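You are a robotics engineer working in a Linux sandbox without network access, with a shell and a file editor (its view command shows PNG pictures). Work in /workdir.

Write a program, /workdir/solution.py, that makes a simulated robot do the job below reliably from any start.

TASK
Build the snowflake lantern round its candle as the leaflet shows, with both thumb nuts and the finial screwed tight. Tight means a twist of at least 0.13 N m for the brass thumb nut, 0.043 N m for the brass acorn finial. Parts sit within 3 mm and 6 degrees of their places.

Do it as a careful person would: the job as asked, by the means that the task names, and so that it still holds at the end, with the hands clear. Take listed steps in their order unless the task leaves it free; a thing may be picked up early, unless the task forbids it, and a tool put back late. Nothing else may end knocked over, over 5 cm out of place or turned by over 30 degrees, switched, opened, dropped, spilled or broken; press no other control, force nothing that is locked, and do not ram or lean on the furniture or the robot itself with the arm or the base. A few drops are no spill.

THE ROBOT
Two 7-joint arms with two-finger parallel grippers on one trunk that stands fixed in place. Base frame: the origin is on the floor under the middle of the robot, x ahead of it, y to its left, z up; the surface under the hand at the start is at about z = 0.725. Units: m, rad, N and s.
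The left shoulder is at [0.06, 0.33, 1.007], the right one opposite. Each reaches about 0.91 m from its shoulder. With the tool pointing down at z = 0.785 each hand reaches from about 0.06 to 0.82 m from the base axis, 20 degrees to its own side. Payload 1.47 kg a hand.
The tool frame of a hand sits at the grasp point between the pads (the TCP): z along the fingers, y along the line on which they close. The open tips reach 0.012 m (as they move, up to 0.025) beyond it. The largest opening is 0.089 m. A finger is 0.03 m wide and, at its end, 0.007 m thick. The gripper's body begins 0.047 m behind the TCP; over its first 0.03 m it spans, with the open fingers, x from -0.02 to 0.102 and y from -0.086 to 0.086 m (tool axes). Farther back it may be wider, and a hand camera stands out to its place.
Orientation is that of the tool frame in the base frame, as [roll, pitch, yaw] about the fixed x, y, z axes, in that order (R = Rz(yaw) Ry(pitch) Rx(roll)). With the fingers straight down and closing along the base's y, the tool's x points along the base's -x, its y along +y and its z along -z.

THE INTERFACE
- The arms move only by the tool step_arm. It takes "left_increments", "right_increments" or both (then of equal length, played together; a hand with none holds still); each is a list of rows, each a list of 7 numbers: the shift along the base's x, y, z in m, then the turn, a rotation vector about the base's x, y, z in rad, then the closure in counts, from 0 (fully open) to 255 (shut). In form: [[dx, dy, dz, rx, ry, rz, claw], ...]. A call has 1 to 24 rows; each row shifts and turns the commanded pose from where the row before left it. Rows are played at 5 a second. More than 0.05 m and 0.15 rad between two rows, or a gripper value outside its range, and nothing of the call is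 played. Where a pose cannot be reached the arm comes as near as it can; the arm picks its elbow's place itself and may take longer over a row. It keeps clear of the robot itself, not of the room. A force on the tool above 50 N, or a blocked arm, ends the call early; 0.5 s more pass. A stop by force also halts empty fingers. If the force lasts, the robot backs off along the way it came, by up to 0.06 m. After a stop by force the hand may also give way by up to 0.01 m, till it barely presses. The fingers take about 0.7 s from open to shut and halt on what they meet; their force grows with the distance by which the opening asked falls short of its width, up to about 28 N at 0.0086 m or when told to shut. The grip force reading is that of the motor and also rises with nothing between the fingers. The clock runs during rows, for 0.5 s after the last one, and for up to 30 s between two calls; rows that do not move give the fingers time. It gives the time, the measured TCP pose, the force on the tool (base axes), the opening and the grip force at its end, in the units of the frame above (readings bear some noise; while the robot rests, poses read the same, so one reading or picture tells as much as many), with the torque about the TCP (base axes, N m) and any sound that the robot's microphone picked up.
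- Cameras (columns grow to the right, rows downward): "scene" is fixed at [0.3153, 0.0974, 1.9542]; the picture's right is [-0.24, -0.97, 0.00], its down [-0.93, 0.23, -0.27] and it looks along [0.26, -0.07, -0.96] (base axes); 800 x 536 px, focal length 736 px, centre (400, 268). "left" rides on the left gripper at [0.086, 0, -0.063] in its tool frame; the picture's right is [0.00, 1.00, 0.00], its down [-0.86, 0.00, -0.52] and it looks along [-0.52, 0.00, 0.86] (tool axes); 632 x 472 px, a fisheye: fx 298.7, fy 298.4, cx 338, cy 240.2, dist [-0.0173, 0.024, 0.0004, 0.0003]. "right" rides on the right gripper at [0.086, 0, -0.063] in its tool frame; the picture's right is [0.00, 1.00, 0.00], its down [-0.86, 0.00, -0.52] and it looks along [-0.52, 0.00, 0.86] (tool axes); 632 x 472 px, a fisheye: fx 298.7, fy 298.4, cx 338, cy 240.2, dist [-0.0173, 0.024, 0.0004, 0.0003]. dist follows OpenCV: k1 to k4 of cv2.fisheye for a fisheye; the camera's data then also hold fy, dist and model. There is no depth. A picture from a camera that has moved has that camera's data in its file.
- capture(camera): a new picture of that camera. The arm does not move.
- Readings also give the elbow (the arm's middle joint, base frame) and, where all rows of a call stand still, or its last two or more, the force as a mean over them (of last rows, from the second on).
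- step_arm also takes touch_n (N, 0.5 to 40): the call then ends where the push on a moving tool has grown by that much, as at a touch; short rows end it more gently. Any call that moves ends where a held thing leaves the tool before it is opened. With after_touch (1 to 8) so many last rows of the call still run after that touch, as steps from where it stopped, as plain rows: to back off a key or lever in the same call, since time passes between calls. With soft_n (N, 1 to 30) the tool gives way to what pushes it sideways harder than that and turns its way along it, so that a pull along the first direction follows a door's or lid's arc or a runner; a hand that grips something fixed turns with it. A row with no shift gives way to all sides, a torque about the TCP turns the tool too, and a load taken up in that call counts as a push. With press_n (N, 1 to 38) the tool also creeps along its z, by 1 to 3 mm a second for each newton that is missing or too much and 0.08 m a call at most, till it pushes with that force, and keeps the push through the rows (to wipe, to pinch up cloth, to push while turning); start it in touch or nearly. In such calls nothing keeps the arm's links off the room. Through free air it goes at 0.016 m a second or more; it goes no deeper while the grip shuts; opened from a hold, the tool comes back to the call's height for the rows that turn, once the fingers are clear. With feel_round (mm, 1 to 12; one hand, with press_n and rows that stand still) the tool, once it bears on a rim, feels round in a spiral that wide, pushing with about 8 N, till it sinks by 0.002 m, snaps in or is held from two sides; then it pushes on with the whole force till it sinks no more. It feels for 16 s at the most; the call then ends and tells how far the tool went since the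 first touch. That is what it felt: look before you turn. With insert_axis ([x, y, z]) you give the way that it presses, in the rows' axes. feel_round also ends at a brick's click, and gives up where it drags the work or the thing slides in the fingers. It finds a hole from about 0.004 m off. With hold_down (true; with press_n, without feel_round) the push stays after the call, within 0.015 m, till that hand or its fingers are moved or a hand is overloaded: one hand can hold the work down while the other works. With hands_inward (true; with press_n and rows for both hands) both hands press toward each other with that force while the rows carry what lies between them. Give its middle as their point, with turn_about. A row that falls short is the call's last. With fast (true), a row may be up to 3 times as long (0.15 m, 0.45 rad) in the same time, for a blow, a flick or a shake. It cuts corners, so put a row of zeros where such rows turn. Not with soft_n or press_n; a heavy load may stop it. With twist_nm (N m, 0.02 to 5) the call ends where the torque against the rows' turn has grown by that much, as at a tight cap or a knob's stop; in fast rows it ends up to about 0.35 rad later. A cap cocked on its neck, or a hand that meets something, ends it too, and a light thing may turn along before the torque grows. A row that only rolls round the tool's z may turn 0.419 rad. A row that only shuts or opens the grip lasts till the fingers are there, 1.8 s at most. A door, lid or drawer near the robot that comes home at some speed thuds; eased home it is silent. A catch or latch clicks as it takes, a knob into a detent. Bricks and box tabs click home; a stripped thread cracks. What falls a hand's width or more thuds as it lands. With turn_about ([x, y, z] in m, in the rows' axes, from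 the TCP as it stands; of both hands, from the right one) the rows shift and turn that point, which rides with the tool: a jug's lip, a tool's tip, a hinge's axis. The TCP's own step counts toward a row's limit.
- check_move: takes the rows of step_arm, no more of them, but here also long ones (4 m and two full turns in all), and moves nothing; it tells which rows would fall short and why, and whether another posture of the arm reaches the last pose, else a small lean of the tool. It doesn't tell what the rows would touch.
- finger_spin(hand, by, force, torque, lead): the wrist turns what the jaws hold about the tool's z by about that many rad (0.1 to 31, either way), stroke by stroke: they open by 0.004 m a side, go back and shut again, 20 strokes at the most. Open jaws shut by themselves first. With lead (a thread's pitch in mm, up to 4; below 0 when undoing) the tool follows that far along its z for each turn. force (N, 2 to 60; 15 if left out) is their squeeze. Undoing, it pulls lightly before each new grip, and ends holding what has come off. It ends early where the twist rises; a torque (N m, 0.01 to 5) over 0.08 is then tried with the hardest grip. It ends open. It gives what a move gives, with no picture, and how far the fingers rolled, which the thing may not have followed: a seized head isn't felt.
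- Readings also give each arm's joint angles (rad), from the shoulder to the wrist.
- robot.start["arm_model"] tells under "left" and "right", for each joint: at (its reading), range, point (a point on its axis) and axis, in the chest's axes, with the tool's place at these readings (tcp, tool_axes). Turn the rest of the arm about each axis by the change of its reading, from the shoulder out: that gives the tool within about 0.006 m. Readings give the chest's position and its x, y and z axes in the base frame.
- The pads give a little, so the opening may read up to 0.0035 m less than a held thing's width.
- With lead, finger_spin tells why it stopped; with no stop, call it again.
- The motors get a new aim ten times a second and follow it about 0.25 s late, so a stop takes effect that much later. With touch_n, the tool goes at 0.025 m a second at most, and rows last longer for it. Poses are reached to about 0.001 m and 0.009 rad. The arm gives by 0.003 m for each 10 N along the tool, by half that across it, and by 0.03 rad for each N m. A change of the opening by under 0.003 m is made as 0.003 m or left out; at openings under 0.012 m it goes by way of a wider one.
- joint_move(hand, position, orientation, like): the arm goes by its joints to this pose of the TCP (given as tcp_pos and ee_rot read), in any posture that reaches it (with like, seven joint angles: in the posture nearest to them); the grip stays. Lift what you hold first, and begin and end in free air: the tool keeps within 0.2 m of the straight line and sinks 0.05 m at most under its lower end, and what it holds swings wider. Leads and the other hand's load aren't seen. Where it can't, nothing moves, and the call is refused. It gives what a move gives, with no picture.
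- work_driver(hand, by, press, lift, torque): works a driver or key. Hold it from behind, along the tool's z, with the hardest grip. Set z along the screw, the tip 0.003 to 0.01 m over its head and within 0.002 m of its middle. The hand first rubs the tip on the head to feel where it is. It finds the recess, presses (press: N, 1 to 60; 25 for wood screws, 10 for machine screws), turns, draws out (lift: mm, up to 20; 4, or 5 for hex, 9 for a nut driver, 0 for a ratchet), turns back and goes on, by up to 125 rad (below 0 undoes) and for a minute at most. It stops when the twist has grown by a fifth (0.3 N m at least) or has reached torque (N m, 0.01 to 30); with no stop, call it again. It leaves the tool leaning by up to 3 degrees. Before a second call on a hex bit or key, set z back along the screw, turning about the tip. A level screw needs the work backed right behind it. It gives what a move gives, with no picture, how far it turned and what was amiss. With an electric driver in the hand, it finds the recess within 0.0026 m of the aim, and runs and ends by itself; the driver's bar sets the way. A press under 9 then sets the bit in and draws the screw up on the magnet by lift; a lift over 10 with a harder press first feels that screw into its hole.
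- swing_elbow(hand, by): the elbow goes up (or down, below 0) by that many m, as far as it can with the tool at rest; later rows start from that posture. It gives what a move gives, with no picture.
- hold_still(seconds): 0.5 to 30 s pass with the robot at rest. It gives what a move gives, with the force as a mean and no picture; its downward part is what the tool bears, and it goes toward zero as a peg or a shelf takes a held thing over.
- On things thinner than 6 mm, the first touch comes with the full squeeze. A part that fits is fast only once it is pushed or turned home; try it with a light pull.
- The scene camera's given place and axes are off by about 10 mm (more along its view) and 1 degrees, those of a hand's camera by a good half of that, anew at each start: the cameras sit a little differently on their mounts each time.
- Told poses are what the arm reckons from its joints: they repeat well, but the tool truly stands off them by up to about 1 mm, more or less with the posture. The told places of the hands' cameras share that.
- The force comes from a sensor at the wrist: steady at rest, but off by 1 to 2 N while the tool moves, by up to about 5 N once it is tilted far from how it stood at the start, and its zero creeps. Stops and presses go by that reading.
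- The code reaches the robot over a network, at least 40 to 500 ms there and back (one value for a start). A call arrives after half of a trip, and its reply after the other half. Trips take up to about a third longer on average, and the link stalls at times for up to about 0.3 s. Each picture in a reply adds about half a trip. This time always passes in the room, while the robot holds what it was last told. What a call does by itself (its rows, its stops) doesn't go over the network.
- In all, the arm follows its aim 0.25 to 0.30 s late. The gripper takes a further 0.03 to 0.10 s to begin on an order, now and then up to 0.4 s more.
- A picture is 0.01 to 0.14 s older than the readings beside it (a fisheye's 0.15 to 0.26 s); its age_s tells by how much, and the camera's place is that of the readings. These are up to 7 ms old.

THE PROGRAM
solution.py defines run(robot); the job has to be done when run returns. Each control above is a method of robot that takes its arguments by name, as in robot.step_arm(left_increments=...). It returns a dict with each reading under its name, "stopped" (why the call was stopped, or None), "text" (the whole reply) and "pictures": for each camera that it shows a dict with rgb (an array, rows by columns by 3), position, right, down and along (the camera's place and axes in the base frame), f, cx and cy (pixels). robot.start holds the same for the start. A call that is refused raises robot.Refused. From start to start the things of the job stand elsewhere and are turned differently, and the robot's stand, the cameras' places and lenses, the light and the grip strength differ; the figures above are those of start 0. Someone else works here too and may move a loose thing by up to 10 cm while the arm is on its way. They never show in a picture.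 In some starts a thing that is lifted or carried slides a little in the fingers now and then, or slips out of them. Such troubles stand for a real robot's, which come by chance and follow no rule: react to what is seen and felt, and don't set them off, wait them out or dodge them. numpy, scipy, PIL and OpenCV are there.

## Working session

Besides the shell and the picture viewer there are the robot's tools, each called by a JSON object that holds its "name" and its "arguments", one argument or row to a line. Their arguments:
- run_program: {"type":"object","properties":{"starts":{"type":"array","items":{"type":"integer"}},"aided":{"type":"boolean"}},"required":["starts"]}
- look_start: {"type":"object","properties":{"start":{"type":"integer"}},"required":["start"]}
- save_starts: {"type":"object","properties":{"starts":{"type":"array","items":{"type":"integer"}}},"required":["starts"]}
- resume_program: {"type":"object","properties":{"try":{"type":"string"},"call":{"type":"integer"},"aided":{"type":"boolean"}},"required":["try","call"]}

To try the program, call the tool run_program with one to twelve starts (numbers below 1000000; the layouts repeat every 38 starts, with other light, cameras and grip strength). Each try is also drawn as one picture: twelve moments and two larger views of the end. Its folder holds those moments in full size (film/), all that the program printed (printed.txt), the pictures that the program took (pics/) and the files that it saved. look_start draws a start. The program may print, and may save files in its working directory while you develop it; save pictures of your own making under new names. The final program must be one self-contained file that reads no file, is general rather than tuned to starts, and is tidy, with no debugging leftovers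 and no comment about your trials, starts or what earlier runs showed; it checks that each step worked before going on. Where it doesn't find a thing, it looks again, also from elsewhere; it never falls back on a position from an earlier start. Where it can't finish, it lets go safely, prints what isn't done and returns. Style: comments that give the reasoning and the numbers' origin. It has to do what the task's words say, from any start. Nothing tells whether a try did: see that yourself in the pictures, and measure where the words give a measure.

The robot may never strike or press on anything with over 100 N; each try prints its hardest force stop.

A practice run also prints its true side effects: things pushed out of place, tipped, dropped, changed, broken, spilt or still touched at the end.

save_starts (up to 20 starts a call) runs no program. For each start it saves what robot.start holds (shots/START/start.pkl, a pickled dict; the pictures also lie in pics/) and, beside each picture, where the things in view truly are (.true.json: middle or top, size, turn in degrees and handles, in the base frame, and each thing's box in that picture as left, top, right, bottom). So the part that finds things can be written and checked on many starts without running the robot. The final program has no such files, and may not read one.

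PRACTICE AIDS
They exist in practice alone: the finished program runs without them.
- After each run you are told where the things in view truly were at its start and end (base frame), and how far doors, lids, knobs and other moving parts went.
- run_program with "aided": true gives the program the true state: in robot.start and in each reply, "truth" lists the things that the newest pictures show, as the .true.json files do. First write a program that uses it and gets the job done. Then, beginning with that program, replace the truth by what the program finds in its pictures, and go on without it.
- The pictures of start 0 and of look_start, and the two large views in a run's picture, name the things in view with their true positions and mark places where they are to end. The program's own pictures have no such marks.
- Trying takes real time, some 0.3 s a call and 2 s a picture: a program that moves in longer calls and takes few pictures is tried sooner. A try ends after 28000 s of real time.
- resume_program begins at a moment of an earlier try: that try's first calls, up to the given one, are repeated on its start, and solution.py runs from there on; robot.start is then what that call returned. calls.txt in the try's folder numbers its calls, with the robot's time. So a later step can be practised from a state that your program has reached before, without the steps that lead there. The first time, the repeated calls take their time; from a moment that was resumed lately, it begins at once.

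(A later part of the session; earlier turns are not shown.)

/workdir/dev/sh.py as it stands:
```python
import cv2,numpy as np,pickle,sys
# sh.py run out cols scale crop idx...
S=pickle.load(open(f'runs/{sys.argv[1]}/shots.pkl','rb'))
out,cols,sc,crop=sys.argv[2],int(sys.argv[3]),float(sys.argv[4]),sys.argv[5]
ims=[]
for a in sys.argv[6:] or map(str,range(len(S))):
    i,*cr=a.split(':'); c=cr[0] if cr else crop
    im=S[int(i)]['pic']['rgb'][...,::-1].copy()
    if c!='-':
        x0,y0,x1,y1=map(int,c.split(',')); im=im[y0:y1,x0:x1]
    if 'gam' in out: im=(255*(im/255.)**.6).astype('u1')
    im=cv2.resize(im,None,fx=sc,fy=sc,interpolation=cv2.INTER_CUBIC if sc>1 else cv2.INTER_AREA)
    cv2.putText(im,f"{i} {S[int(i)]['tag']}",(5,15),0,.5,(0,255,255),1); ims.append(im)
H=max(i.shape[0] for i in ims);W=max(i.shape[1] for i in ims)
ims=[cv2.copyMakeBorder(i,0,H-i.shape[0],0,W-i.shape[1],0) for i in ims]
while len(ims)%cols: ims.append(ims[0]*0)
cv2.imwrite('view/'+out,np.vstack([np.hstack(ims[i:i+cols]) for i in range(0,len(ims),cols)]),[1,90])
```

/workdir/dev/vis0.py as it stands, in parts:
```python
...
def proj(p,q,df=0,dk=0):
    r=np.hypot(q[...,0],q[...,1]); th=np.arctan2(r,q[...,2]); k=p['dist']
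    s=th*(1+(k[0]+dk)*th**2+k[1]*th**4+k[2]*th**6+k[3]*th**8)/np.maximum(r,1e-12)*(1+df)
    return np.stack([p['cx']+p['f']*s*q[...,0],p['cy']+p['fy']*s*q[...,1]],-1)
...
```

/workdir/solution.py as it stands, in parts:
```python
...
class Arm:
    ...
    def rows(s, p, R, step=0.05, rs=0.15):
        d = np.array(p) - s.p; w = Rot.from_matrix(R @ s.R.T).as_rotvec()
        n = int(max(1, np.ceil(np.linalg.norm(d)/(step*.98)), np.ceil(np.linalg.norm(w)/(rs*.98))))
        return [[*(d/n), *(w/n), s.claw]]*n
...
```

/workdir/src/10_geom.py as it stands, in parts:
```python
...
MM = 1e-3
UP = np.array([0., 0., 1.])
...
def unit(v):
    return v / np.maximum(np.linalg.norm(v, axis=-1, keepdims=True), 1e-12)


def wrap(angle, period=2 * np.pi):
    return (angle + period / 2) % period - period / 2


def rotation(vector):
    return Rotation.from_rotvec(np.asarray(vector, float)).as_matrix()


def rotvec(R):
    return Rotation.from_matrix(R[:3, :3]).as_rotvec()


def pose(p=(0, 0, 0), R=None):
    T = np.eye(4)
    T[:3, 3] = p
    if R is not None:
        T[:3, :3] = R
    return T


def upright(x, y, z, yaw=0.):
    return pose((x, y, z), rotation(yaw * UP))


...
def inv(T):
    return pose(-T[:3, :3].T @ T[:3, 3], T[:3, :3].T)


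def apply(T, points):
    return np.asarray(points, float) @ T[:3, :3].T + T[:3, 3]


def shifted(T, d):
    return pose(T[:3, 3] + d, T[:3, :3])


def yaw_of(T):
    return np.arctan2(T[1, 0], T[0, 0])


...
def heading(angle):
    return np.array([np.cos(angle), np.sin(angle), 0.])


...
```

View /workdir/view/a.jpg

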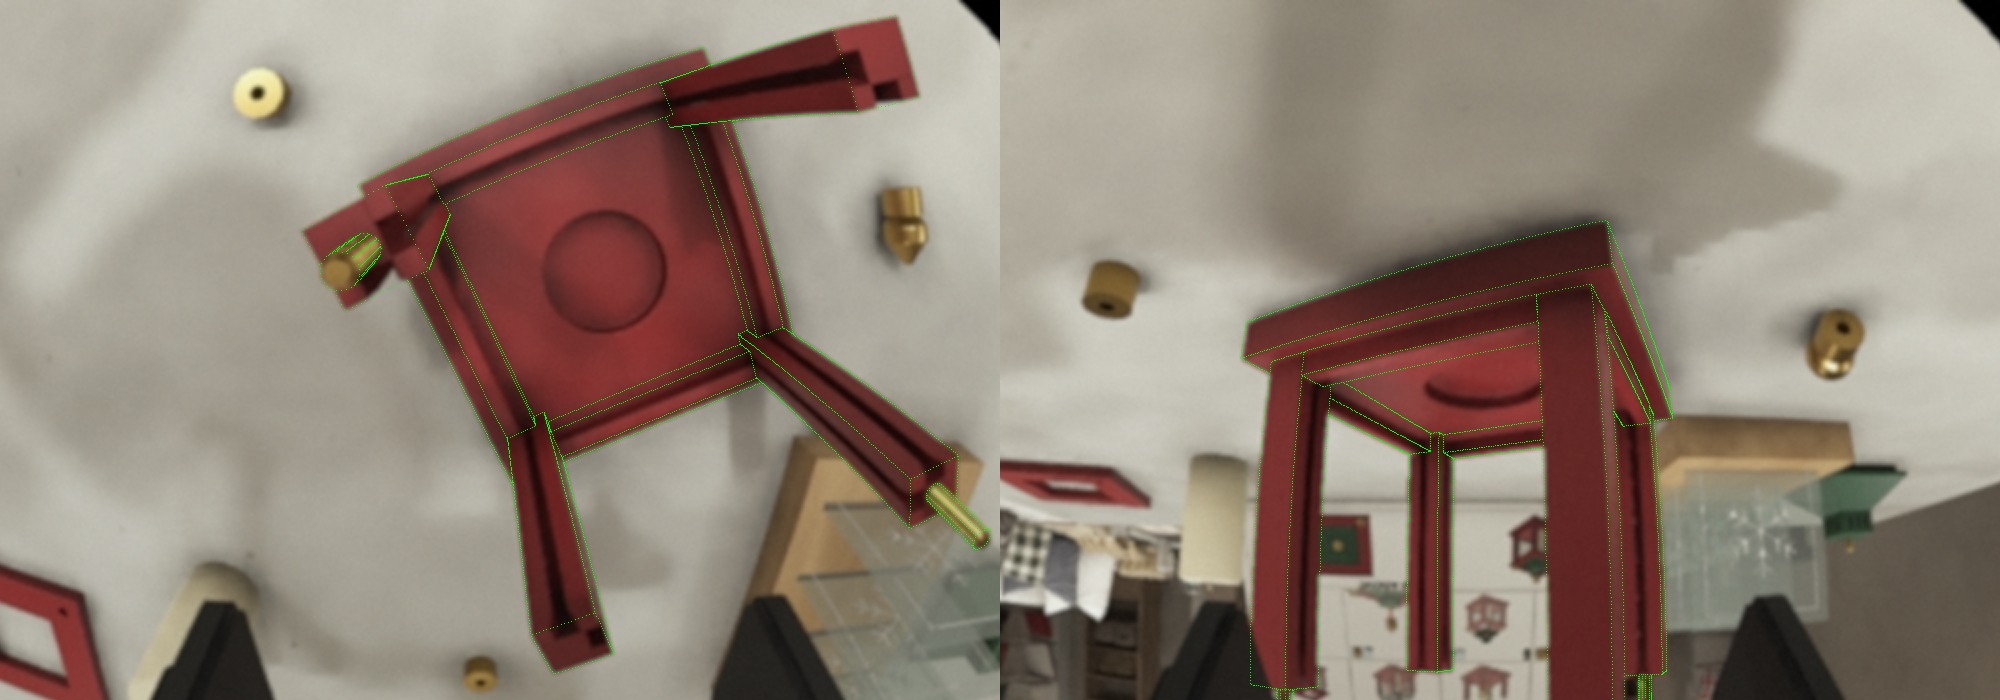

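```bash
cd /workdir; cat >> dev/vis0.py <<'E'
def rect(pic,TC,o,ex,ey,xr,yr,ppm=20,grid=2,gam=.6):
    xs=np.arange(xr[0],xr[1],1/ppm); ys=np.arange(yr[1],yr[0],-1/ppm); X,Y=np.meshgrid(xs,ys)
    P=(np.array(o,float)+X[...,None]*ex+Y[...,None]*ey)*1e-3
    uv=proj(pic,apply(TC,P)).astype('f4')
    im=cv2.remap(pic['rgb'][...,::-1].copy(),uv[...,0],uv[...,1],cv2.INTER_CUBIC); im=(255*(im/255.)**gam).astype('u1')
    for x in np.arange(np.ceil(xr[0]/grid)*grid,xr[1],grid):
        u=int(round((x-xr[0])*ppm)); cv2.putText(im,'%g'%x,(u-8,12),0,.35,(255,0,0),1)
        for y in np.arange(np.ceil(yr[0]/grid)*grid,yr[1],grid):
            v=int(round((yr[1]-y)*ppm)); cv2.circle(im,(u,v),1,(0,255,0),-1); cv2.putText(im,'%g'%y,(0,v+4),0,.35,(255,0,0),1)
    return im
E
cat > dev/t2.py <<'E'
exec(open('dev/vis0.py').read())
S,T,g,x=pickle.load(open('dev/ba1.pkl','rb'))
X,Y,Z=np.eye(3); L=[]
for k,s in enumerate(S):
    for q in range(4):
        TC=T[k]@upright(0,0,0,q*np.pi/2); e=inv(TC)[:3,3]; uv=proj(s['pic'],apply(TC,[.056,.056,g[4]*1e-3]))
        if 30<uv[0]<600 and 25<uv[1]<330: L.append((np.linalg.norm(e-[.056,.056,.143]),k,q,e.round(3)))
L.sort(key=lambda a:a[0]); print(L[:8])
sel=[l for l in L if l[2]%2][:2]+[l for l in L if l[2]%2==0][:1]
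a=np.hstack([rect(S[k]['pic'],T[k]@upright(0,0,0,q*np.pi/2),(0,0,g[4]),X,Y,(43,69),(43,69)) for _,k,q,_ in sel])
b=np.hstack([rect(S[k]['pic'],T[k],(0,0,g[1]),X,Y,(-40,64),(-40,64),5,10) for k in (1,3,17)])
cv2.imwrite('view/a.jpg',np.vstack([a,b]),[1,92])
E
python3 dev/t2.py
```

```text
[(np.float64(0.10582290851658328), 15, 3, array([0.053, 0.111, 0.233])), (np.float64(0.11424969999877078), 3, 0, array([0.062, 0.032, 0.254])), (np.float64(0.11984334362093768), 4, 3, array([0.063, 0.148, 0.219])), (np.float64(0.12889304662613263), 20, 1, array([0.021, 0.046, 0.267])), (np.float64(0.13137033594437725), 17, 3, array([0.049, 0.011, 0.266])), (np.float64(0.13332782758063214), 14, 0, array([ 0.049, -0.015,  0.255])), (np.float64(0.13447861671427536), 2, 2, array([-0.019,  0.059,  0.254])), (np.float64(0.13859740937181347), 13, 2, array([-0.022,  0.072,  0.256]))]
```

View /workdir/view/a.jpg

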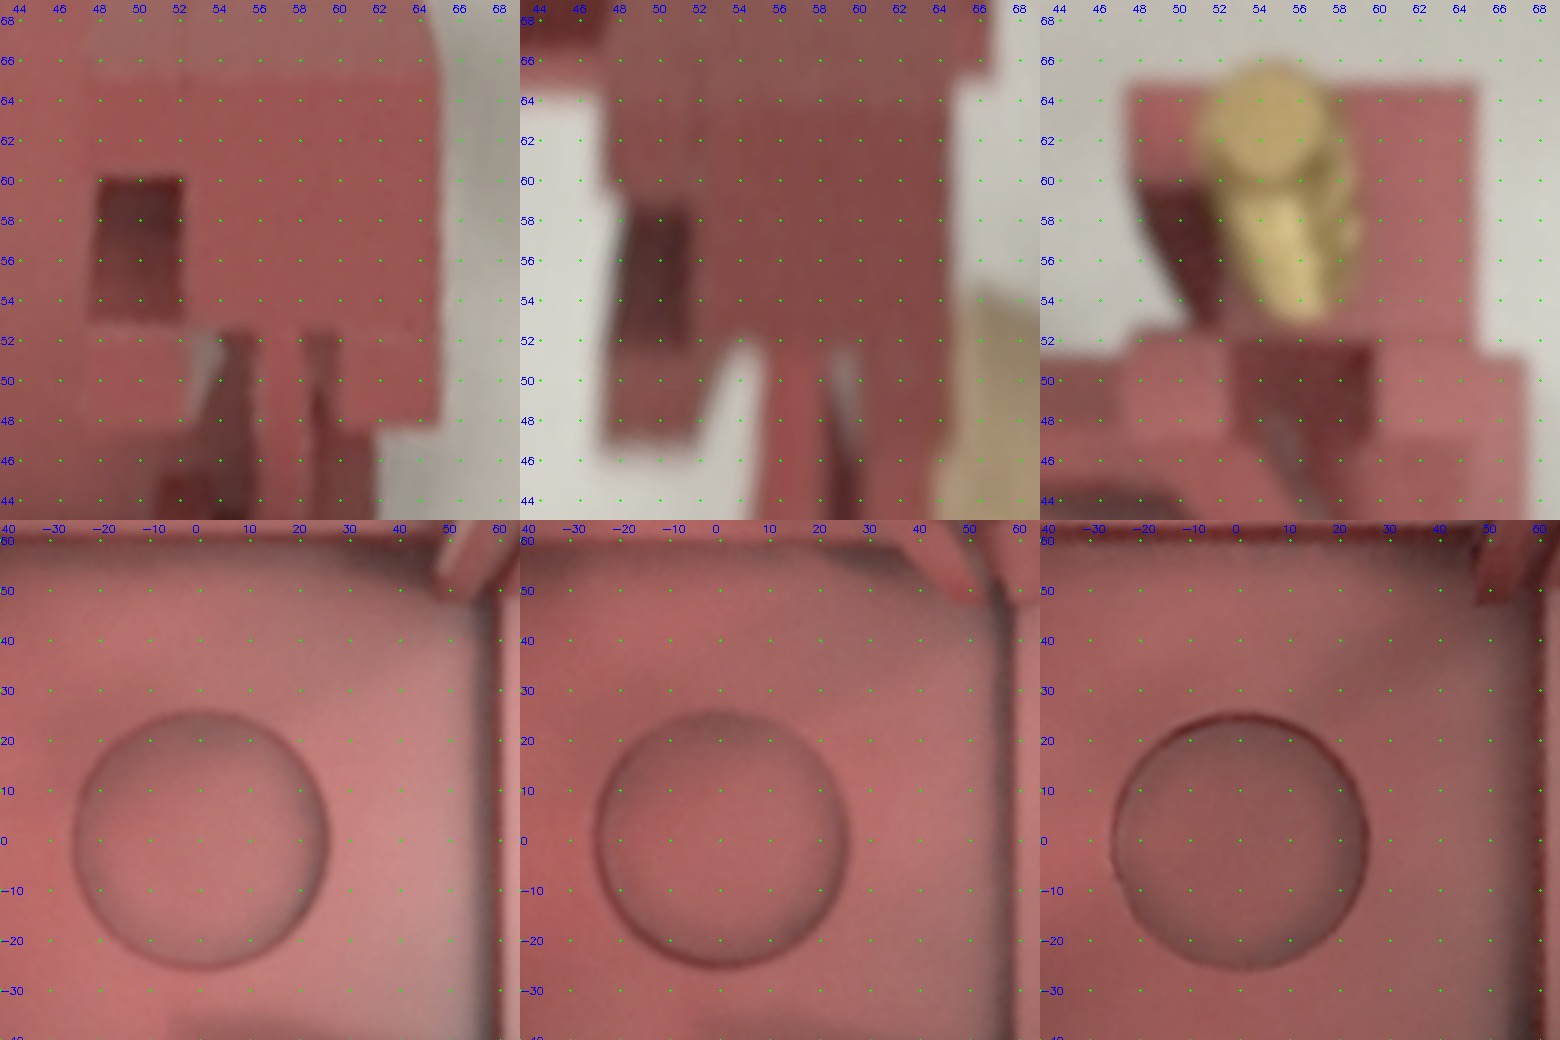

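```bash
cd /workdir; cat > dev/base.py <<'E'
exec(open('/workdir/src/10_geom.py').read())
import pickle
def tool(p, yaw=0., pitch=0.):
    return pose(p, rotation(yaw*UP) @ rotation([0,-pitch,0]) @ np.diag([-1., 1, -1]))
SH=[]
class Arm:
    def __init__(s, robot, h):
        s.robot, s.h = robot, h; s.claw = 0; s.sync(robot.start); s.cmd=s.T.copy()
    def sync(s, r):
        s.T = pose(r[s.h+'_tcp_pos'], Rotation.from_euler('xyz', r[s.h+'_ee_rot']).as_matrix()); s.r = r
        s.F=np.array(r[s.h+'_ft_force']); s.M=np.array(r[s.h+'_wrist_torque']); s.op=r[s.h+'_opening']
    def step(s, rows, **kw):
        for i in range(0, len(rows), 24):
            r = s.robot.step_arm(**{s.h+'_increments': [[float(x) for x in q] for q in rows[i:i+24]]}, **kw); s.sync(r)
            if r['stopped']: print('STOP', r['stopped']); s.cmd=s.T.copy(); break
        return r
    def go(s, T, step=0.045, rs=.14, long=False, **kw):
        d = T[:3,3]-s.cmd[:3,3]; w = rotvec(T[:3,:3]@s.cmd[:3,:3].T)
        if long: w=w-2*np.pi*unit(w)
        n = int(max(1, np.ceil(np.linalg.norm(d)/step), np.ceil(np.linalg.norm(w)/rs)))
        s.cmd=T.copy(); r=s.step([[*(d/n), *(w/n), s.claw]]*n, **kw)
        if np.linalg.norm(s.T[:3,3]-T[:3,3]) > .004: print('off', s.h, np.round(s.T[:3,3]-T[:3,3], 4), s.r[s.h+'_joint angles']); s.cmd=s.T.copy()
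        return r
    def by(s,d,**kw): return s.go(shifted(s.cmd,d),**kw)
    def grip(s, c, n=1):
        s.claw = c; return s.step([[0,0,0,0,0,0,c]]*n)
    def still(s,n=3): return s.grip(s.claw,n)
    def show(s,t=''): print(t,s.h,s.r['time_s'],(s.T[:3,3]*1000).round(1),'e',((s.T-s.cmd)[:3,3]*1000).round(1),'F',s.F,'M',s.M,'op',s.op,s.r[s.h+'_grasp_force'],[l for l in s.r['text'].split('\n') if not l.startswith(('left_','right_','chest','time','right j','left j'))])
    def snap(A, tag):
        r = A.robot.capture(camera=A.h)
        SH.append(dict(tag=tag, h=A.h, pic=r['pictures'][A.h], p=A.r[A.h+'_tcp_pos'], e=A.r[A.h+'_ee_rot'], q=A.r[A.h+'_joint angles'], op=A.r[A.h+'_opening'], truth=r.get('truth'), r={k:v for k,v in A.r.items() if k!='pictures'}))
        pickle.dump(SH, open('shots.pkl','wb'))
def truth(robot,name):
    r=robot.capture(camera='scene'); return [t for t in r['truth'] if name in t['name']]
E
cat dev/base.py > solution.py; cat >> solution.py <<'E'
def run(robot):
    A = Arm(robot,'right'); L = Arm(robot,'left')
    F=upright(.4615,.0007,.725,np.radians(-155.2))
    p=apply(F,[-.056,.056,.125]); print(p)
    yaw=np.radians(-155.2+90)
    A.go(tool([p[0],p[1],.95],yaw)); A.still(); A.show('free'); A.snap('over')
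    A.go(tool(p,yaw),step=.02); A.still(); A.show('down')
    A.grip(180); A.show(); A.grip(255); A.still(); A.show('gripped'); A.snap('grip')
    for i in range(4): A.by([0,0,.002]); A.still(); A.show('lift')
    A.snap('lifted')
    G=inv(F)@tool(p,yaw)
    F2=upright(.36,.0,.725,np.radians(-180-20))
    A.go(shifted(F2@G,[0,0,.008]),step=.01,rs=.05); A.still(); A.show('moved'); A.snap('moved')
    A.go(F2@G,step=.002); A.still(); A.show('set'); A.grip(0); A.by([0,0,.12]); A.snap('after')
    print(truth(robot,'frame'))
E
```

```text
(no output)
```

{"name": "run_program", "arguments": {
  "starts": [27],
  "aided": true
}}

```text
start 27: the program ran to its end; ended at 35 s after 27 calls; force stops 0; side effects: none; picture: runs/006_start27/film.png
truly, at the start (base frame, m): red lantern frame middle [0.462, 0.001, 0.81], turned -155.0 degrees; cream church candle middle [0.648, -0.204, 0.772], turned 117.0 degrees; snowflake pane middle [0.574, 0.183, 0.793], turned -90.0 degrees; snowflake pane middle [0.622, 0.183, 0.793], turned -90.0 degrees; snowflake pane middle [0.666, 0.182, 0.793], turned -90.0 degrees; snowflake pane middle [0.714, 0.182, 0.793], turned -90.0 degrees; red top rim middle [0.707, -0.404, 0.731], turned 75.0 degrees; green lantern roof middle [0.69, 0.341, 0.761], turned -1.0 degrees; brass thumb nut middle [0.708, -0.049, 0.732], turned 71.0 degrees; brass thumb nut middle [0.383, -0.138, 0.732], turned 155.0 degrees; brass acorn finial middle [0.424, 0.154, 0.737], turned -165.0 degrees
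truly, at the end (base frame, m): red lantern frame middle [0.359, -0.002, 0.81], turned 160.0 degrees; cream church candle middle [0.648, -0.204, 0.772], turned 117.0 degrees; snowflake pane middle [0.574, 0.183, 0.793], turned -90.0 degrees; snowflake pane middle [0.622, 0.183, 0.793], turned -90.0 degrees; snowflake pane middle [0.666, 0.182, 0.793], turned -90.0 degrees; snowflake pane middle [0.714, 0.182, 0.793], turned -90.0 degrees; red top rim middle [0.707, -0.404, 0.731], turned 75.0 degrees; green lantern roof middle [0.69, 0.341, 0.761], turned -1.0 degrees; brass thumb nut middle [0.708, -0.049, 0.732], turned 71.0 degrees; brass thumb nut middle [0.383, -0.138, 0.732], turned 155.0 degrees; brass acorn finial middle [0.424, 0.154, 0.737], turned -165.0 degrees; pane holder middle [0.644, 0.182, 0.739], turned -90.0 degrees
[ 0.53582486 -0.02664622  0.85      ]
free right 4.0 [534.8 -26.9 949.7] e [-1.  -0.3 -0.3] F [ 0.   0.  -0.1] M [-0.01 -0.01  0.  ] op 0.0889 0.2 []
down right 7.5 [535.2 -26.6 849.8] e [-0.6  0.  -0.2] F [-0.1  0.   0.1] M [ 0.   -0.01  0.01] op 0.0889 0.1 []
 right 8.9 [535.3 -26.6 849.8] e [-0.5  0.  -0.2] F [ 0.  -0.1  0.1] M [0.02 0.   0.01] op 0.0255 0.1 []
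gripped right 11.5 [535.8 -26.7 849.9] e [-0.  -0.1 -0.1] F [2.4 0.3 0. ] M [ 0.01 -0.05 -0.09] op 0.0179 28.3 []
lift right 14.2 [535.9 -26.5 850.9] e [ 0.1  0.1 -1.1] F [-0.7  0.7 -2.6] M [ 0.01 -0.01 -0.04] op 0.0179 28.2 []
lift right 16.6 [536.  -26.3 852.9] e [ 0.2  0.3 -1.1] F [ 0.3 -0.1 -2.9] M [-0.06 -0.17  0.01] op 0.0179 27.8 []
lift right 18.9 [536.2 -26.4 854.7] e [ 0.4  0.2 -1.3] F [-0.3  0.1 -3.9] M [-0.11 -0.26  0.02] op 0.0179 27.8 []
lift right 21.2 [535.6 -25.8 856.7] e [-0.2  0.8 -1.3] F [-0.1  0.1 -4.1] M [-0.12 -0.3   0.  ] op 0.0179 28.4 []
moved right 26.9 [392.7 -71.1 858.1] e [-0.8  0.7  0.1] F [-0.7 -0.3 -2.7] M [-0.11  0.05  0.13] op 0.0179 27.9 []
set right 30.5 [393.3 -72.2 851.3] e [-0.2 -0.4  1.3] F [ 0.  -2.6  0.4] M [0.01 0.   0.07] op 0.0179 27.9 []
[{'name': 'red lantern frame', 'centre': [0.359, -0.002, 0.81], 'size': [0.148, 0.148, 0.17], 'yaw': 160.0, 'tilt': 0, 'foot_top_z': [0.725, 0.895]}]
```

```bash
cd /workdir; cat > src/30_kin.py <<'E'
# ---------------------------------------------------------------- kinematics

DOWN = np.diag([-1., 1., -1.])   # fingers down, closing along y, the camera on the near (-x) side
MAX_SHIFT, MAX_TURN = 0.045, 0.14   # per row, a little under the interface's limits


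def tool(p, yaw=0., lean=(0, 0, 0)):
    """Fingers down, the camera looking along yaw; the whole is then leaned by a level rotation vector."""
    return pose(p, rotation(lean) @ rotation(yaw * UP) @ DOWN)


def lean_toward(direction, angle):
    """The lean that swings the finger tips toward a level direction."""
    return np.cross(unit(direction * [1, 1, 0]), UP) * angle


def yaw_and_lean(T):
    lean = lean_toward(T[:3, 2], np.arccos(np.clip(-T[2, 2], -1, 1)))
    return yaw_of(rotation(-lean) @ T[:3, :3] @ DOWN), lean


def between(A, B, laps=0, shift=MAX_SHIFT, turn=MAX_TURN):
    """Poses from A (left out) to B; laps adds whole turns of yaw, to go the long way round."""
    (yaw0, lean0), (yaw1, lean1) = yaw_and_lean(A), yaw_and_lean(B)
    spin, way = wrap(yaw1 - yaw0) + 2 * np.pi * laps, B[:3, 3] - A[:3, 3]
    n = int(max(1, np.ceil(np.linalg.norm(way) / shift),
                np.ceil((abs(spin) + np.linalg.norm(lean1 - lean0)) / turn)))
    return [tool(A[:3, 3] + t * way, yaw0 + t * spin, lean0 + t * (lean1 - lean0)) for t in np.arange(1, n + 1) / n]


class Kinematics:
    def __init__(self, model, chest):
        self.at, self.range = np.array(model['at']), np.array(model['range'])
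        self.points, self.axes = np.array(model['point']) + chest, unit(np.array(model['axis']))
        u, _, vt = np.linalg.svd(np.array(model['tool_axes']).T)
        self.tcp = pose(np.array(model['tcp']) + chest, u @ vt)
        self.shoulder = self.points[0]
        self.skew = np.cross(np.eye(3)[None], self.axes[:, None])

    def forward(self, q):
        """The tool's pose and the joints' points and axes."""
        d = (q - self.at)[:, None, None]
        turns = np.eye(3) + np.sin(d) * self.skew + (1 - np.cos(d)) * self.skew @ self.skew
        R, p, points, axes = np.eye(3), np.zeros(3), np.empty((7, 3)), np.empty((7, 3))
        for i in range(7):
            points[i], axes[i] = R @ self.points[i] + p, R @ self.axes[i]
            R = R @ turns[i]
            p = points[i] - R @ self.points[i]
        return pose(p, R) @ self.tcp, points, axes

    def solve(self, T, q, steps=8, raise_elbow=False):
        """The joints nearest to q that reach T, limits aside; None if there are none."""
        q = np.array(q, float)
        for _ in range(steps):
            now, points, axes = self.forward(q)
            error = np.r_[T[:3, 3] - now[:3, 3], .3 * rotvec(T[:3, :3] @ now[:3, :3].T)]
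            if np.linalg.norm(error) < .3 * MM:
                return q
            J = np.c_[np.cross(axes, now[:3, 3] - points), .3 * axes].T
            if raise_elbow:   # with the third joint at zero the elbow stands straight up
                J[:, 2] = 0
            step = J.T @ np.linalg.solve(J @ J.T + 1e-5 * np.eye(6), error)
            q += step / max(1, abs(step).max() / .4)
        return None

    def slack(self, q):
        """How far the joints are from their ends, in rad; the elbow ends where the arm is straight."""
        return min((q - self.range[:, 0]).min(), (self.range[:, 1] - q).min())
E
cat > dev/t3.py <<'E'
exec(open('src/10_geom.py').read()); exec(open('src/30_kin.py').read())
import pickle,time
d=pickle.load(open('shots/27/start.pkl','rb')); S=pickle.load(open('runs/005_start27/shots.pkl','rb'))
K=Kinematics(d['arm_model']['right'],np.array(d['chest position']))
print(d['arm_model']['right']['at'])
q=K.at; T=K.tcp
for P in [tool([.35,-.45,1.05]),tool([.45,-.2,1.0])]+[pose(s['p'],Rotation.from_euler('xyz',s['e']).as_matrix()) for s in S[:7]]:
    t=time.time()
    for X in between(T,P): q=K.solve(X,q)
    T=P; print(q.round(3),round(time.time()-t,3))
for s in S[:7]: print(s['q'], ((K.forward(np.array(s['q']))[0][:3,3]-s['p'])*1000).round(1))
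for h in ('left','right'):
  K=Kinematics(d['arm_model'][h],np.array(d['chest position']))
  T,p,a=K.forward(np.zeros(7)); print(h,p.round(4),a.round(2),T.round(3),sep='\n')
E
python3 dev/t3.py
```

```text
[1.05348, -0.40317, -0.38048, 2.06909, -0.14731, 1.45089, -2.42234]
[ 0.751 -0.898 -0.745  2.277 -0.559  1.604 -2.933] 0.007
[ 1.161 -0.305 -0.755  2.168 -0.222  1.207 -2.632] 0.004
[ 1.31   0.193 -0.68   1.756  0.127  1.238 -2.544] 0.003
[ 1.172  0.434 -0.661  1.676  0.289  1.131 -2.709] 0.003
[ 1.215  0.496 -0.625  1.613  0.312  1.135 -2.626] 0.001
[ 1.218  0.286 -0.712  1.899  0.216  1.034 -2.727] 0.002
[ 1.548 -0.128 -0.653  2.37  -0.766  0.687 -1.697] 0.002
[ 1.595 -0.056 -0.426  2.581 -1.335  0.774 -0.884] 0.002
[ 1.424  0.229 -0.805  1.83   0.185  1.154 -2.583] 0.004
[1.386, 0.206, -0.766, 1.756, 0.15, 1.239, -2.56] [-0.   0.2 -0.2]
[1.206, 0.445, -0.703, 1.676, 0.312, 1.136, -2.724] [-0.4  0.2  0.1]
[1.26, 0.513, -0.684, 1.611, 0.347, 1.143, -2.648] [-0.1  0.1 -0.2]
[1.283, 0.302, -0.785, 1.899, 0.246, 1.04, -2.747] [-0.8  0.2  0. ]
[1.573, -0.131, -0.677, 2.37, -0.77, 0.689, -1.695] [-0.5  0.4  0. ]
[1.602, -0.056, -0.433, 2.581, -1.333, 0.775, -0.885] [-0.1 -0.4 -0.3]
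[1.44, 0.234, -0.824, 1.829, 0.19, 1.155, -2.587] [0.3 0.1 0.1]
left
[[ 0.06    0.33    1.007 ]
 [ 0.06    0.33    1.007 ]
 [ 0.06    0.33    1.3   ]
 [ 0.1125  0.3299  1.3   ]
 [ 0.035   0.33    1.6425]
 [ 0.035   0.33    1.6425]
 [-0.041   0.33    1.7395]]
[[ 0.  0. -1.]
 [-0.  1.  0.]
 [ 0.  0. -1.]
 [-0.  1. -0.]
 [-0. -0. -1.]
 [-0.  1. -0.]
 [ 0. -0. -1.]]
[[-1.     0.    -0.    -0.041]
 [-0.    -1.     0.     0.33 ]
 [-0.     0.     1.     1.889]
 [ 0.     0.     0.     1.   ]]
right
[[ 0.06   -0.33    1.007 ]
 [ 0.06   -0.33    1.007 ]
 [ 0.06   -0.33    1.3   ]
 [ 0.1125 -0.33    1.3   ]
 [ 0.035  -0.33    1.6425]
 [ 0.035  -0.33    1.6425]
 [-0.041  -0.33    1.7395]]
[[ 0.  0.  1.]
 [ 0.  1.  0.]
 [-0.  0.  1.]
 [-0.  1.  0.]
 [ 0.  0.  1.]
 [-0.  1.  0.]
 [ 0. -0.  1.]]
[[-1.     0.     0.    -0.041]
 [-0.    -1.    -0.    -0.33 ]
 [ 0.    -0.     1.     1.889]
 [ 0.     0.     0.     1.   ]]
```

```bash
cd /workdir; cat >> src/30_kin.py <<'E'

    def stretch(self, q):
        points = self.forward(q)[1]
        return np.linalg.norm(points[5] - points[1])

    def posture(self, T):
        """The elbow-up joints that reach T, or None."""
        side, out = np.sign(self.axes[0, 2]), T[:3, 3] - 0.247 * T[:3, 2] - self.shoulder
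        if np.linalg.norm(out) > 0.74:   # upper arm, forearm and wrist offset add up to 0.725 m
            return None
        azimuth = np.arctan2(out[1], out[0])
        seed = [side * azimuth, .5, 0, 1.6, 0, 1.1, -side * (np.pi + yaw_and_lean(T)[0] - azimuth)]
        q = self.solve(T, seed, 20, raise_elbow=True)
        return None if q is None else np.r_[q[:6], wrap(q[6])]

    def comfortable(self, T):
        """Whether T is reached with 12 mm of arm length and 0.3 rad of every joint to spare."""
        q = self.posture(T)
        return q is not None and self.slack(q) > .3 and self.stretch(q) < 0.637

    def follow(self, q, poses):
        """The joints after a path, or None; like the robot, it takes the least joint motion."""
        for T in poses:
            q = self.solve(T, q)
            if q is None or self.slack(q) < .03:
                return None
        return q


E
cat > dev/base.py <<'E'
exec(open('/workdir/src/10_geom.py').read()); exec(open('/workdir/src/30_kin.py').read())
import pickle
SH=[]
class Arm:
    def __init__(s, robot, h):
        s.robot, s.h = robot, h; s.claw = 0; s.sync(robot.start); s.cmd=s.T.copy()
        s.K=Kinematics(pickle.load(open('/workdir/shots/27/start.pkl','rb'))['arm_model'][h],np.array([0,0,1.007]))
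        if s.op<.085: s.claw=255
    def sync(s, r):
        s.T = pose(r[s.h+'_tcp_pos'], Rotation.from_euler('xyz', r[s.h+'_ee_rot']).as_matrix()); s.r = r; s.q=np.array(r[s.h+'_joint angles'])
        s.F=np.array(r[s.h+'_ft_force']); s.M=np.array(r[s.h+'_wrist_torque']); s.op=r[s.h+'_opening']
    def step(s, rows, **kw):
        for i in range(0, len(rows), 24):
            r = s.robot.step_arm(**{s.h+'_increments': [[float(x) for x in q] for q in rows[i:i+24]]}, **kw); s.sync(r)
            if r['stopped']: print('STOP', r['stopped']); s.cmd=s.T.copy(); break
        return r
    def go(s, T, step=0.045, rs=.14, **kw):
        for laps in (0,1,-1):
            P=between(s.cmd,T,laps,step,rs)
            if s.K.follow(s.q,P) is not None: break
        else: print('NO WAY',T[:3,3],yaw_and_lean(T)); return None
        rows=[[*(b[:3,3]-a[:3,3]),*rotvec(b[:3,:3]@a[:3,:3].T),s.claw] for a,b in zip([s.cmd]+P,P)]
        s.cmd=T.copy(); r=s.step(rows, **kw)
        if np.linalg.norm(s.T[:3,3]-s.cmd[:3,3]) > .004: print('off', s.h, np.round(s.T[:3,3]-T[:3,3], 4), s.r[s.h+'_joint angles'])
        return r
    def by(s,d,**kw): return s.go(shifted(s.cmd,d),**kw)
    def grip(s, c, n=1):
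        s.claw = c; return s.step([[0,0,0,0,0,0,c]]*n)
    def still(s,n=3): return s.grip(s.claw,n)
    def show(s,t=''): print(t,s.h[0],s.r['time_s'],(s.T[:3,3]*1000).round(1),'e',((s.T-s.cmd)[:3,3]*1000).round(1),'F',s.F,'M',s.M,'op',s.op,s.r[s.h+'_grasp_force'],*[l for l in s.r['text'].split('\n') if not l.startswith(('left_','right_','chest','time','right j','left j'))])
    def snap(A, tag):
        r = A.robot.capture(camera=A.h)
        SH.append(dict(tag=tag, h=A.h, pic=r['pictures'][A.h], p=A.r[A.h+'_tcp_pos'], e=A.r[A.h+'_ee_rot'], q=A.r[A.h+'_joint angles'], op=A.r[A.h+'_opening'], truth=r.get('truth'), r={k:v for k,v in A.r.items() if k!='pictures'}))
        pickle.dump(SH, open('shots.pkl','wb'))
def truth(robot,name):
    r=robot.capture(camera='scene'); return [t for t in r['truth'] if name in t['name']]
def T2(p,yaw=0,pitch=0): return tool(p,yaw,lean_toward(heading(yaw),pitch))
E
cat dev/base.py > solution.py; cat >> solution.py <<'E'
def run(robot):
    A = Arm(robot,'right'); L = Arm(robot,'left')
    def views(X,tag,c,vs):
        for yaw,pitch,back,z in vs:
            T=T2(np.array([*c,z])-back*heading(yaw),yaw,pitch)
            X.go(shifted(X.cmd,[0,0,max(0,.9-X.cmd[2,3])]))
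            if X.go(shifted(T,[0,0,max(0,.9-z)])) is None: continue
            if z<.9: X.go(T)
            X.still(2); X.snap(tag)
    A.go(T2([.4,-.4,.95],-.5)); 
    A.go(T2([.4,-.4,.78],-.5))
    for c in (0,100,150,200,230,255):
        A.grip(c); A.go(T2([.4,-.4,.755 if c else .742],-.5)); A.still(); A.snap('fing'); 
        A.by([0,0,-.02],step=.001,touch_n=4); A.show('touch'); A.still(); A.show(c); A.go(T2([.4,-.4,.76],-.5))
    A.grip(0)
    views(A,'rim',(.707,-.404),[(-.5,0,0,.85),(-1.57,0,0,.80),(-2.5,0,0,.82),(-.4,.7,.06,.78)])
    views(A,'candle',(.648,-.204),[(-.3,0,0,.86),(-1.8,0,0,.85),(-3.3,0,0,.88)])
    views(A,'nut',(.383,-.138),[(0,0,0,.77),(1.57,0,0,.76),(.2,.9,0.02,.76)])
    A.by([0,0,.2]); A.go(T2([.35,-.45,1.0],-.6))
    L.go(T2([.5,.4,1.0],-.5))
    views(L,'roof',(.69,.341),[(-.6,0,0,.83),(-1.57,0,0,.82),(-2.4,0,0,.85),(-.6,1.1,0.07,.77),(-.6,1.2,0.07,.75)])
    views(L,'finial',(.424,.154),[(-1.0,0,0,.77),(-1.8,0,0,.76),(-1.2,.8,0.01,.76)])
    views(L,'holder',(.62,.182),[(-.8,0,0,.92),(-1.57,0,0,.92),(-2.3,0,0,.92),(1.57,0,0,.92),(0.2,0,0,.92)])
    L.go(T2([.574,.183,.9],np.pi/2)); L.grip(160); L.go(T2([.574,.183,.86],np.pi/2),step=.02); L.still(); L.show('pre'); L.snap('around')
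    L.grip(255); L.still(); L.show('grip'); L.snap('grip')
    L.by([0,0,.04],step=.01); L.still(); L.show('lift'); L.by([0,0,.14]); L.still(); L.snap('up')
    F=upright(.4615,.0007,.725,np.radians(-155.2))
    L.go(T2(apply(F,[0,-.056,.32]),np.radians(-155.2))); L.still(); L.snap('over')
    L.go(T2(apply(F,[0,-.056,.146+.129+.005]),np.radians(-155.2))); L.still(); L.snap('low')
    A.go(T2([.40,-.16,.95],1.57-.3,.3)); A.still(); A.snap('side')
E
```

```text
(no output)
```

{"name": "run_program", "arguments": {
  "starts": [27],
  "aided": true
}}

```text
start 27: the program ran to its end; ended at 271 s after 181 calls; force stops 2, the hardest at 50 N; side effects: lantern body is still touched; lantern pane0 is still touched; picture: runs/007_start27/film.png
truly, at the start (base frame, m): red lantern frame middle [0.462, 0.001, 0.81], turned -155.0 degrees; cream church candle middle [0.648, -0.204, 0.772], turned 117.0 degrees; snowflake pane middle [0.574, 0.183, 0.793], turned -90.0 degrees; snowflake pane middle [0.622, 0.183, 0.793], turned -90.0 degrees; snowflake pane middle [0.666, 0.182, 0.793], turned -90.0 degrees; snowflake pane middle [0.714, 0.182, 0.793], turned -90.0 degrees; red top rim middle [0.707, -0.404, 0.731], turned 75.0 degrees; green lantern roof middle [0.69, 0.341, 0.761], turned -1.0 degrees; brass thumb nut middle [0.708, -0.049, 0.732], turned 71.0 degrees; brass thumb nut middle [0.383, -0.138, 0.732], turned 155.0 degrees; brass acorn finial middle [0.424, 0.154, 0.737], turned -165.0 degrees
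truly, at the end (base frame, m): red lantern frame middle [0.483, 0.125, 0.81], turned -171.0 degrees; cream church candle middle [0.648, -0.204, 0.772], turned 117.0 degrees; snowflake pane middle [0.434, 0.06, 0.937], turned 25.0 degrees; snowflake pane middle [0.638, 0.192, 0.793], turned -91.0 degrees; snowflake pane middle [0.679, 0.192, 0.793], turned -91.0 degrees; snowflake pane middle [0.727, 0.191, 0.793], turned -91.0 degrees; red top rim middle [0.707, -0.404, 0.731], turned 75.0 degrees; green lantern roof middle [0.69, 0.341, 0.761], turned -1.0 degrees; brass thumb nut middle [0.708, -0.049, 0.732], turned 71.0 degrees; brass thumb nut middle [0.383, -0.138, 0.732], turned 155.0 degrees; brass acorn finial middle [0.302, 0.256, 0.737], turned 172.0 degrees; pane holder middle [0.659, 0.193, 0.739], turned -91.0 degrees
ch r 48.0 [ 400.2 -399.4  750.4] e [0. 0. 0.] F [-0.1  0.   0.2] M [-0.02 -0.03  0.  ] op 0.0187 0.0 stopped in row 8 (right hand): the force on the tool changed by as much as was asked; the commanded pose now lies on the row's line, as far along as the tool got
200 r 49.4 [ 400.1 -399.4  750.4] e [-0.1  0.   0. ] F [-0.1  0.1  0.1] M [-0.02 -0.02  0.  ] op 0.0187 0.1
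STOP stopped in row 7 (right hand): the force on the tool changed by as much as was asked; the commanded pose now lies on the row's line, as far along as the tool got
touch r 56.5 [ 399.6 -400.   750.1] e [0. 0. 0.] F [-0.1  0.   0.3] M [-0.01 -0.02  0.01] op 0.0081 0.1 stopped in row 7 (right hand): the force on the tool changed by as much as was asked; the commanded pose now lies on the row's line, as far along as the tool got
230 r 57.9 [ 399.6 -400.   750.1] e [0. 0. 0.] F [-0.2  0.   0.3] M [ 0.   -0.04  0.01] op 0.0081 0.0
STOP stopped in row 8 (right hand): the force on the tool changed by as much as was asked; the commanded pose now lies on the row's line, as far along as the tool got
touch r 65.1 [ 400.3 -400.3  749.5] e [0. 0. 0.] F [-0.3  0.3  0.5] M [-0.04 -0.03  0.01] op 0.0 22.5 stopped in row 8 (right hand): the force on the tool changed by as much as was asked; the commanded pose now lies on the row's line, as far along as the tool got
255 r 66.5 [ 400.3 -400.3  749.5] e [0. 0. 0.] F [-0.3  0.2  0.3] M [-0.03 -0.04  0.01] op 0.0 22.4
NO WAY [ 0.36339867 -0.14197339  0.96      ] (np.float64(0.19999999999999998), array([ 0.1788024 , -0.88205992,  0.        ]))
off right [ 0.0084  0.2327 -0.1813] [2.724, 1.274, -1.456, 3.063, 2.178, 0.723, 2.501]
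STOP stopped in row 3 (left hand): the force on the tool passed its limit at 50 N (the readings are from after the stop); the commanded pose is now the measured one
STOP stopped in row 4 (left hand): the force on the tool passed its limit at 50 N (the readings are from after the stop); the commanded pose is now the measured one
pre l 246.1 [572.8 183.6 860.4] e [-1.2  0.6  0.4] F [ 0.  -0.1  0.6] M [ 0.   -0.01  0.  ] op 0.0328 0.0 stops so far: 2, the hardest at 50 N
grip l 249.1 [572.6 183.6 860.3] e [-1.4  0.6  0.3] F [-0.5  0.   0.5] M [ 0.    0.06 -0.02] op 0.0029 24.7 stops so far: 2, the hardest at 50 N
lift l 252.6 [572.8 184.3 900.1] e [-1.2  1.3  0.1] F [-0.3 -0.2 -0.6] M [ 0.02 -0.06  0.  ] op 0.0029 25.0 stops so far: 2, the hardest at 50 N
off right [ 0.0094  0.2281 -0.1798] [1.527, 0.937, -1.087, 2.14, 1.894, 1.534, 0.599]
```

```bash
cd /workdir; cut -c1-210 runs/007_start27/printed.txt | grep -v -E "^(STOP|touch)" | head -14; python3 - <<'E'
import pickle
for i,s in enumerate(pickle.load(open('runs/007_start27/shots.pkl','rb'))): print(i,s['tag'],s['p'],s['r']['time_s'],end=' | ')
E
```

```text
0 r 22.9 [ 400.4 -400.4  737.4] e [0. 0. 0.] F [0.  0.1 0.4] M [ 0.02 -0.01  0.01] op 0.0889 0.1
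100 r 32.1 [ 399.7 -400.1  747.5] e [0. 0. 0.] F [0.  0.  0.1] M [-0.01  0.01  0.  ] op 0.0541 0.1
150 r 40.7 [ 399.9 -399.8  749.5] e [0.1 0.1 0. ] F [-0.2  0.   0.2] M [-0.01 -0.03  0.  ] op 0.0369 0.0
200 r 49.4 [ 400.1 -399.4  750.4] e [-0.1  0.   0. ] F [-0.1  0.1  0.1] M [-0.02 -0.02  0.  ] op 0.0187 0.1
230 r 57.9 [ 399.6 -400.   750.1] e [0. 0. 0.] F [-0.2  0.   0.3] M [ 0.   -0.04  0.01] op 0.0081 0.0
255 r 66.5 [ 400.3 -400.3  749.5] e [0. 0. 0.] F [-0.3  0.2  0.3] M [-0.03 -0.04  0.01] op 0.0 22.4
NO WAY [ 0.36339867 -0.14197339  0.96      ] (np.float64(0.19999999999999998), array([ 0.1788024 , -0.88205992,  0.        ]))
off right [ 0.0084  0.2327 -0.1813] [2.724, 1.274, -1.456, 3.063, 2.178, 0.723, 2.501]
pre l 246.1 [572.8 183.6 860.4] e [-1.2  0.6  0.4] F [ 0.  -0.1  0.6] M [ 0.   -0.01  0.  ] op 0.0328 0.0 stops so far: 2, the hardest at 50 N
grip l 249.1 [572.6 183.6 860.3] e [-1.4  0.6  0.3] F [-0.5  0.   0.5] M [ 0.    0.06 -0.02] op 0.0029 24.7 stops so far: 2, the hardest at 50 N
lift l 252.6 [572.8 184.3 900.1] e [-1.2  1.3  0.1] F [-0.3 -0.2 -0.6] M [ 0.02 -0.06  0.  ] op 0.0029 25.0 stops so far: 2, the hardest at 50 N
off right [ 0.0094  0.2281 -0.1798] [1.527, 0.937, -1.087, 2.14, 1.894, 1.534, 0.599]
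0 fing [0.3996, -0.4, 0.7441] 18.3 | 1 fing [0.3998, -0.3999, 0.7549] 27.6 | 2 fing [0.3999, -0.3997, 0.7553] 36.6 | 3 fing [0.4002, -0.3998, 0.7553] 45.3 | 4 fing [0.3994, -0.4002, 0.755] 53.9 | 5 fing [0.3997, -0.4001, 0.7555] 62.4 | 6 rim [0.7059, -0.4044, 0.8495] 83.5 | 7 rim [0.7056, -0.4046, 0.7999] 90.1 | 8 rim [0.7057, -0.4045, 0.8201] 96.6 | 9 rim [0.6493, -0.3809, 0.7799] 105.7 | 10 candle [0.6463, -0.2042, 0.86] 111.5 | 11 candle [0.6461, -0.2045, 0.8503] 118.3 | 12 candle [0.6462, -0.204, 0.88] 125.2 | 13 nut [0.3825, -0.1384, 0.7698] 134.3 | 14 nut [0.382, -0.138, 0.76] 142.1 | 15 nut [0.3621, -0.1413, 0.7596] 151.0 | 16 roof [0.6904, 0.3411, 0.8305] 161.5 | 17 roof [0.6904, 0.3405, 0.8207] 167.9 | 18 roof [0.6901, 0.3409, 0.8495] 174.7 | 19 roof [0.6324, 0.3812, 0.7816] 184.0 | 20 roof [0.6322, 0.3814, 0.7952] 189.7 | 21 finial [0.4232, 0.1558, 0.7705] 197.2 | 22 finial [0.4234, 0.1547, 0.7609] 203.7 | 23 finial [0.4194, 0.1639, 0.7607] 211.3 | 24 holder [0.619, 0.1827, 0.9203] 217.1 | 25 holder [0.6196, 0.1828, 0.92] 221.6 | 26 holder [0.6193, 0.1828, 0.9203] 226.2 | 27 holder [0.619, 0.1829, 0.9201] 233.1 | 28 holder [0.6191, 0.1826, 0.92] 238.6 | 29 around [0.5728, 0.1836, 0.8604] 246.1 | 30 grip [0.5726, 0.1836, 0.8603] 249.1 | 31 up [0.5726, 0.1839, 1.0402] 255.7 | 32 over [0.4367, 0.0515, 1.0452] 261.3 | 33 low [0.4366, 0.052, 1.0052] 264.0 | 34 side [0.4095, 0.0683, 0.7701] 270.7 | 
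```

View /workdir/runs/007_start27/film.png

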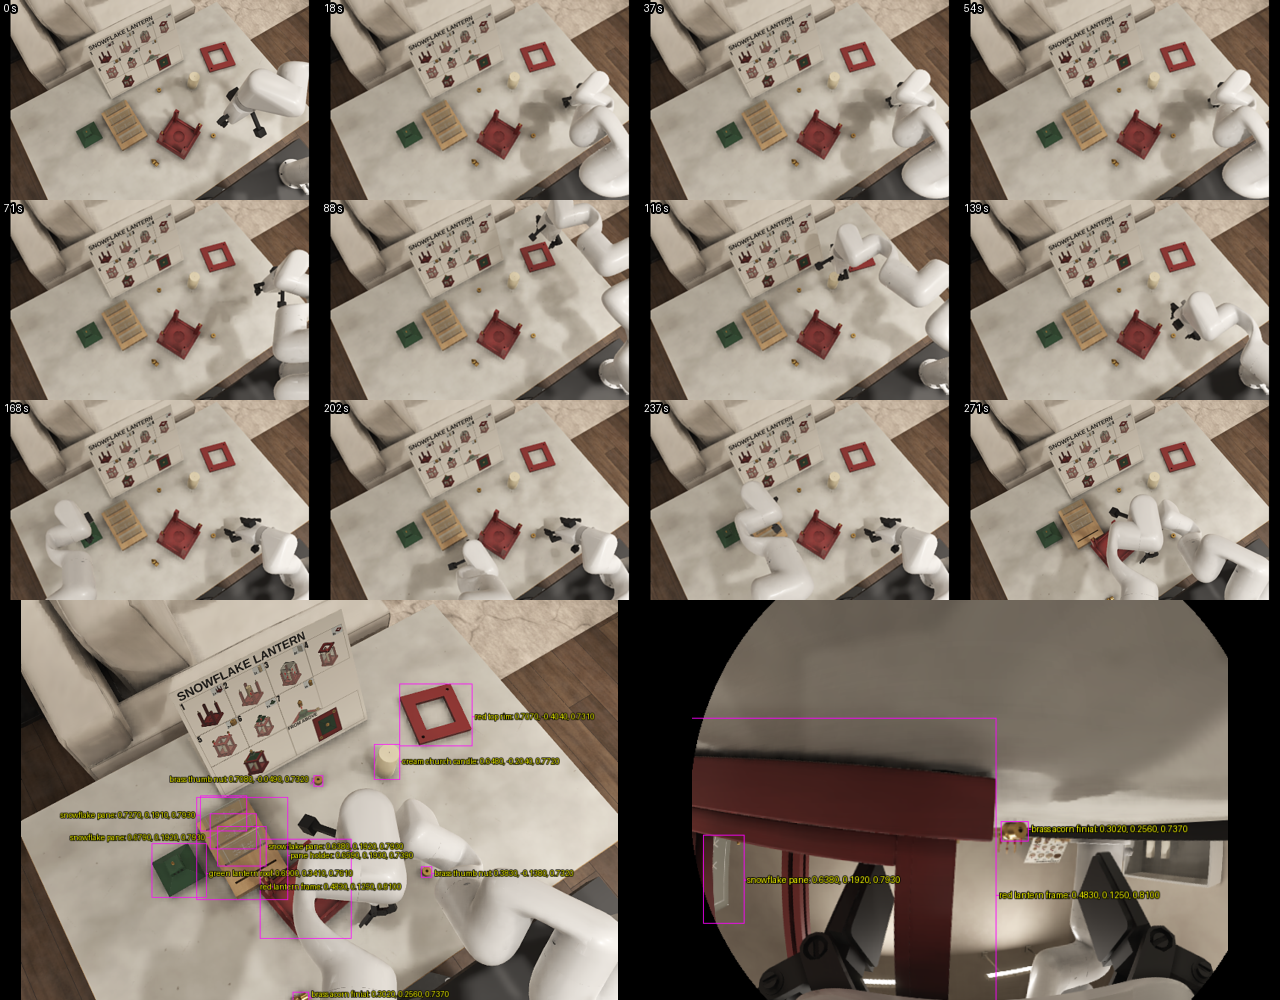

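```bash
cd /workdir; python3 dev/sh.py 007_start27 a.jpg 3 1 - 25 27 28 29 31 33;  python3 dev/sh.py 007_start27 b.jpg 4 3 270,100,410,340 30 31 32 33
```

```text
(no output)
```

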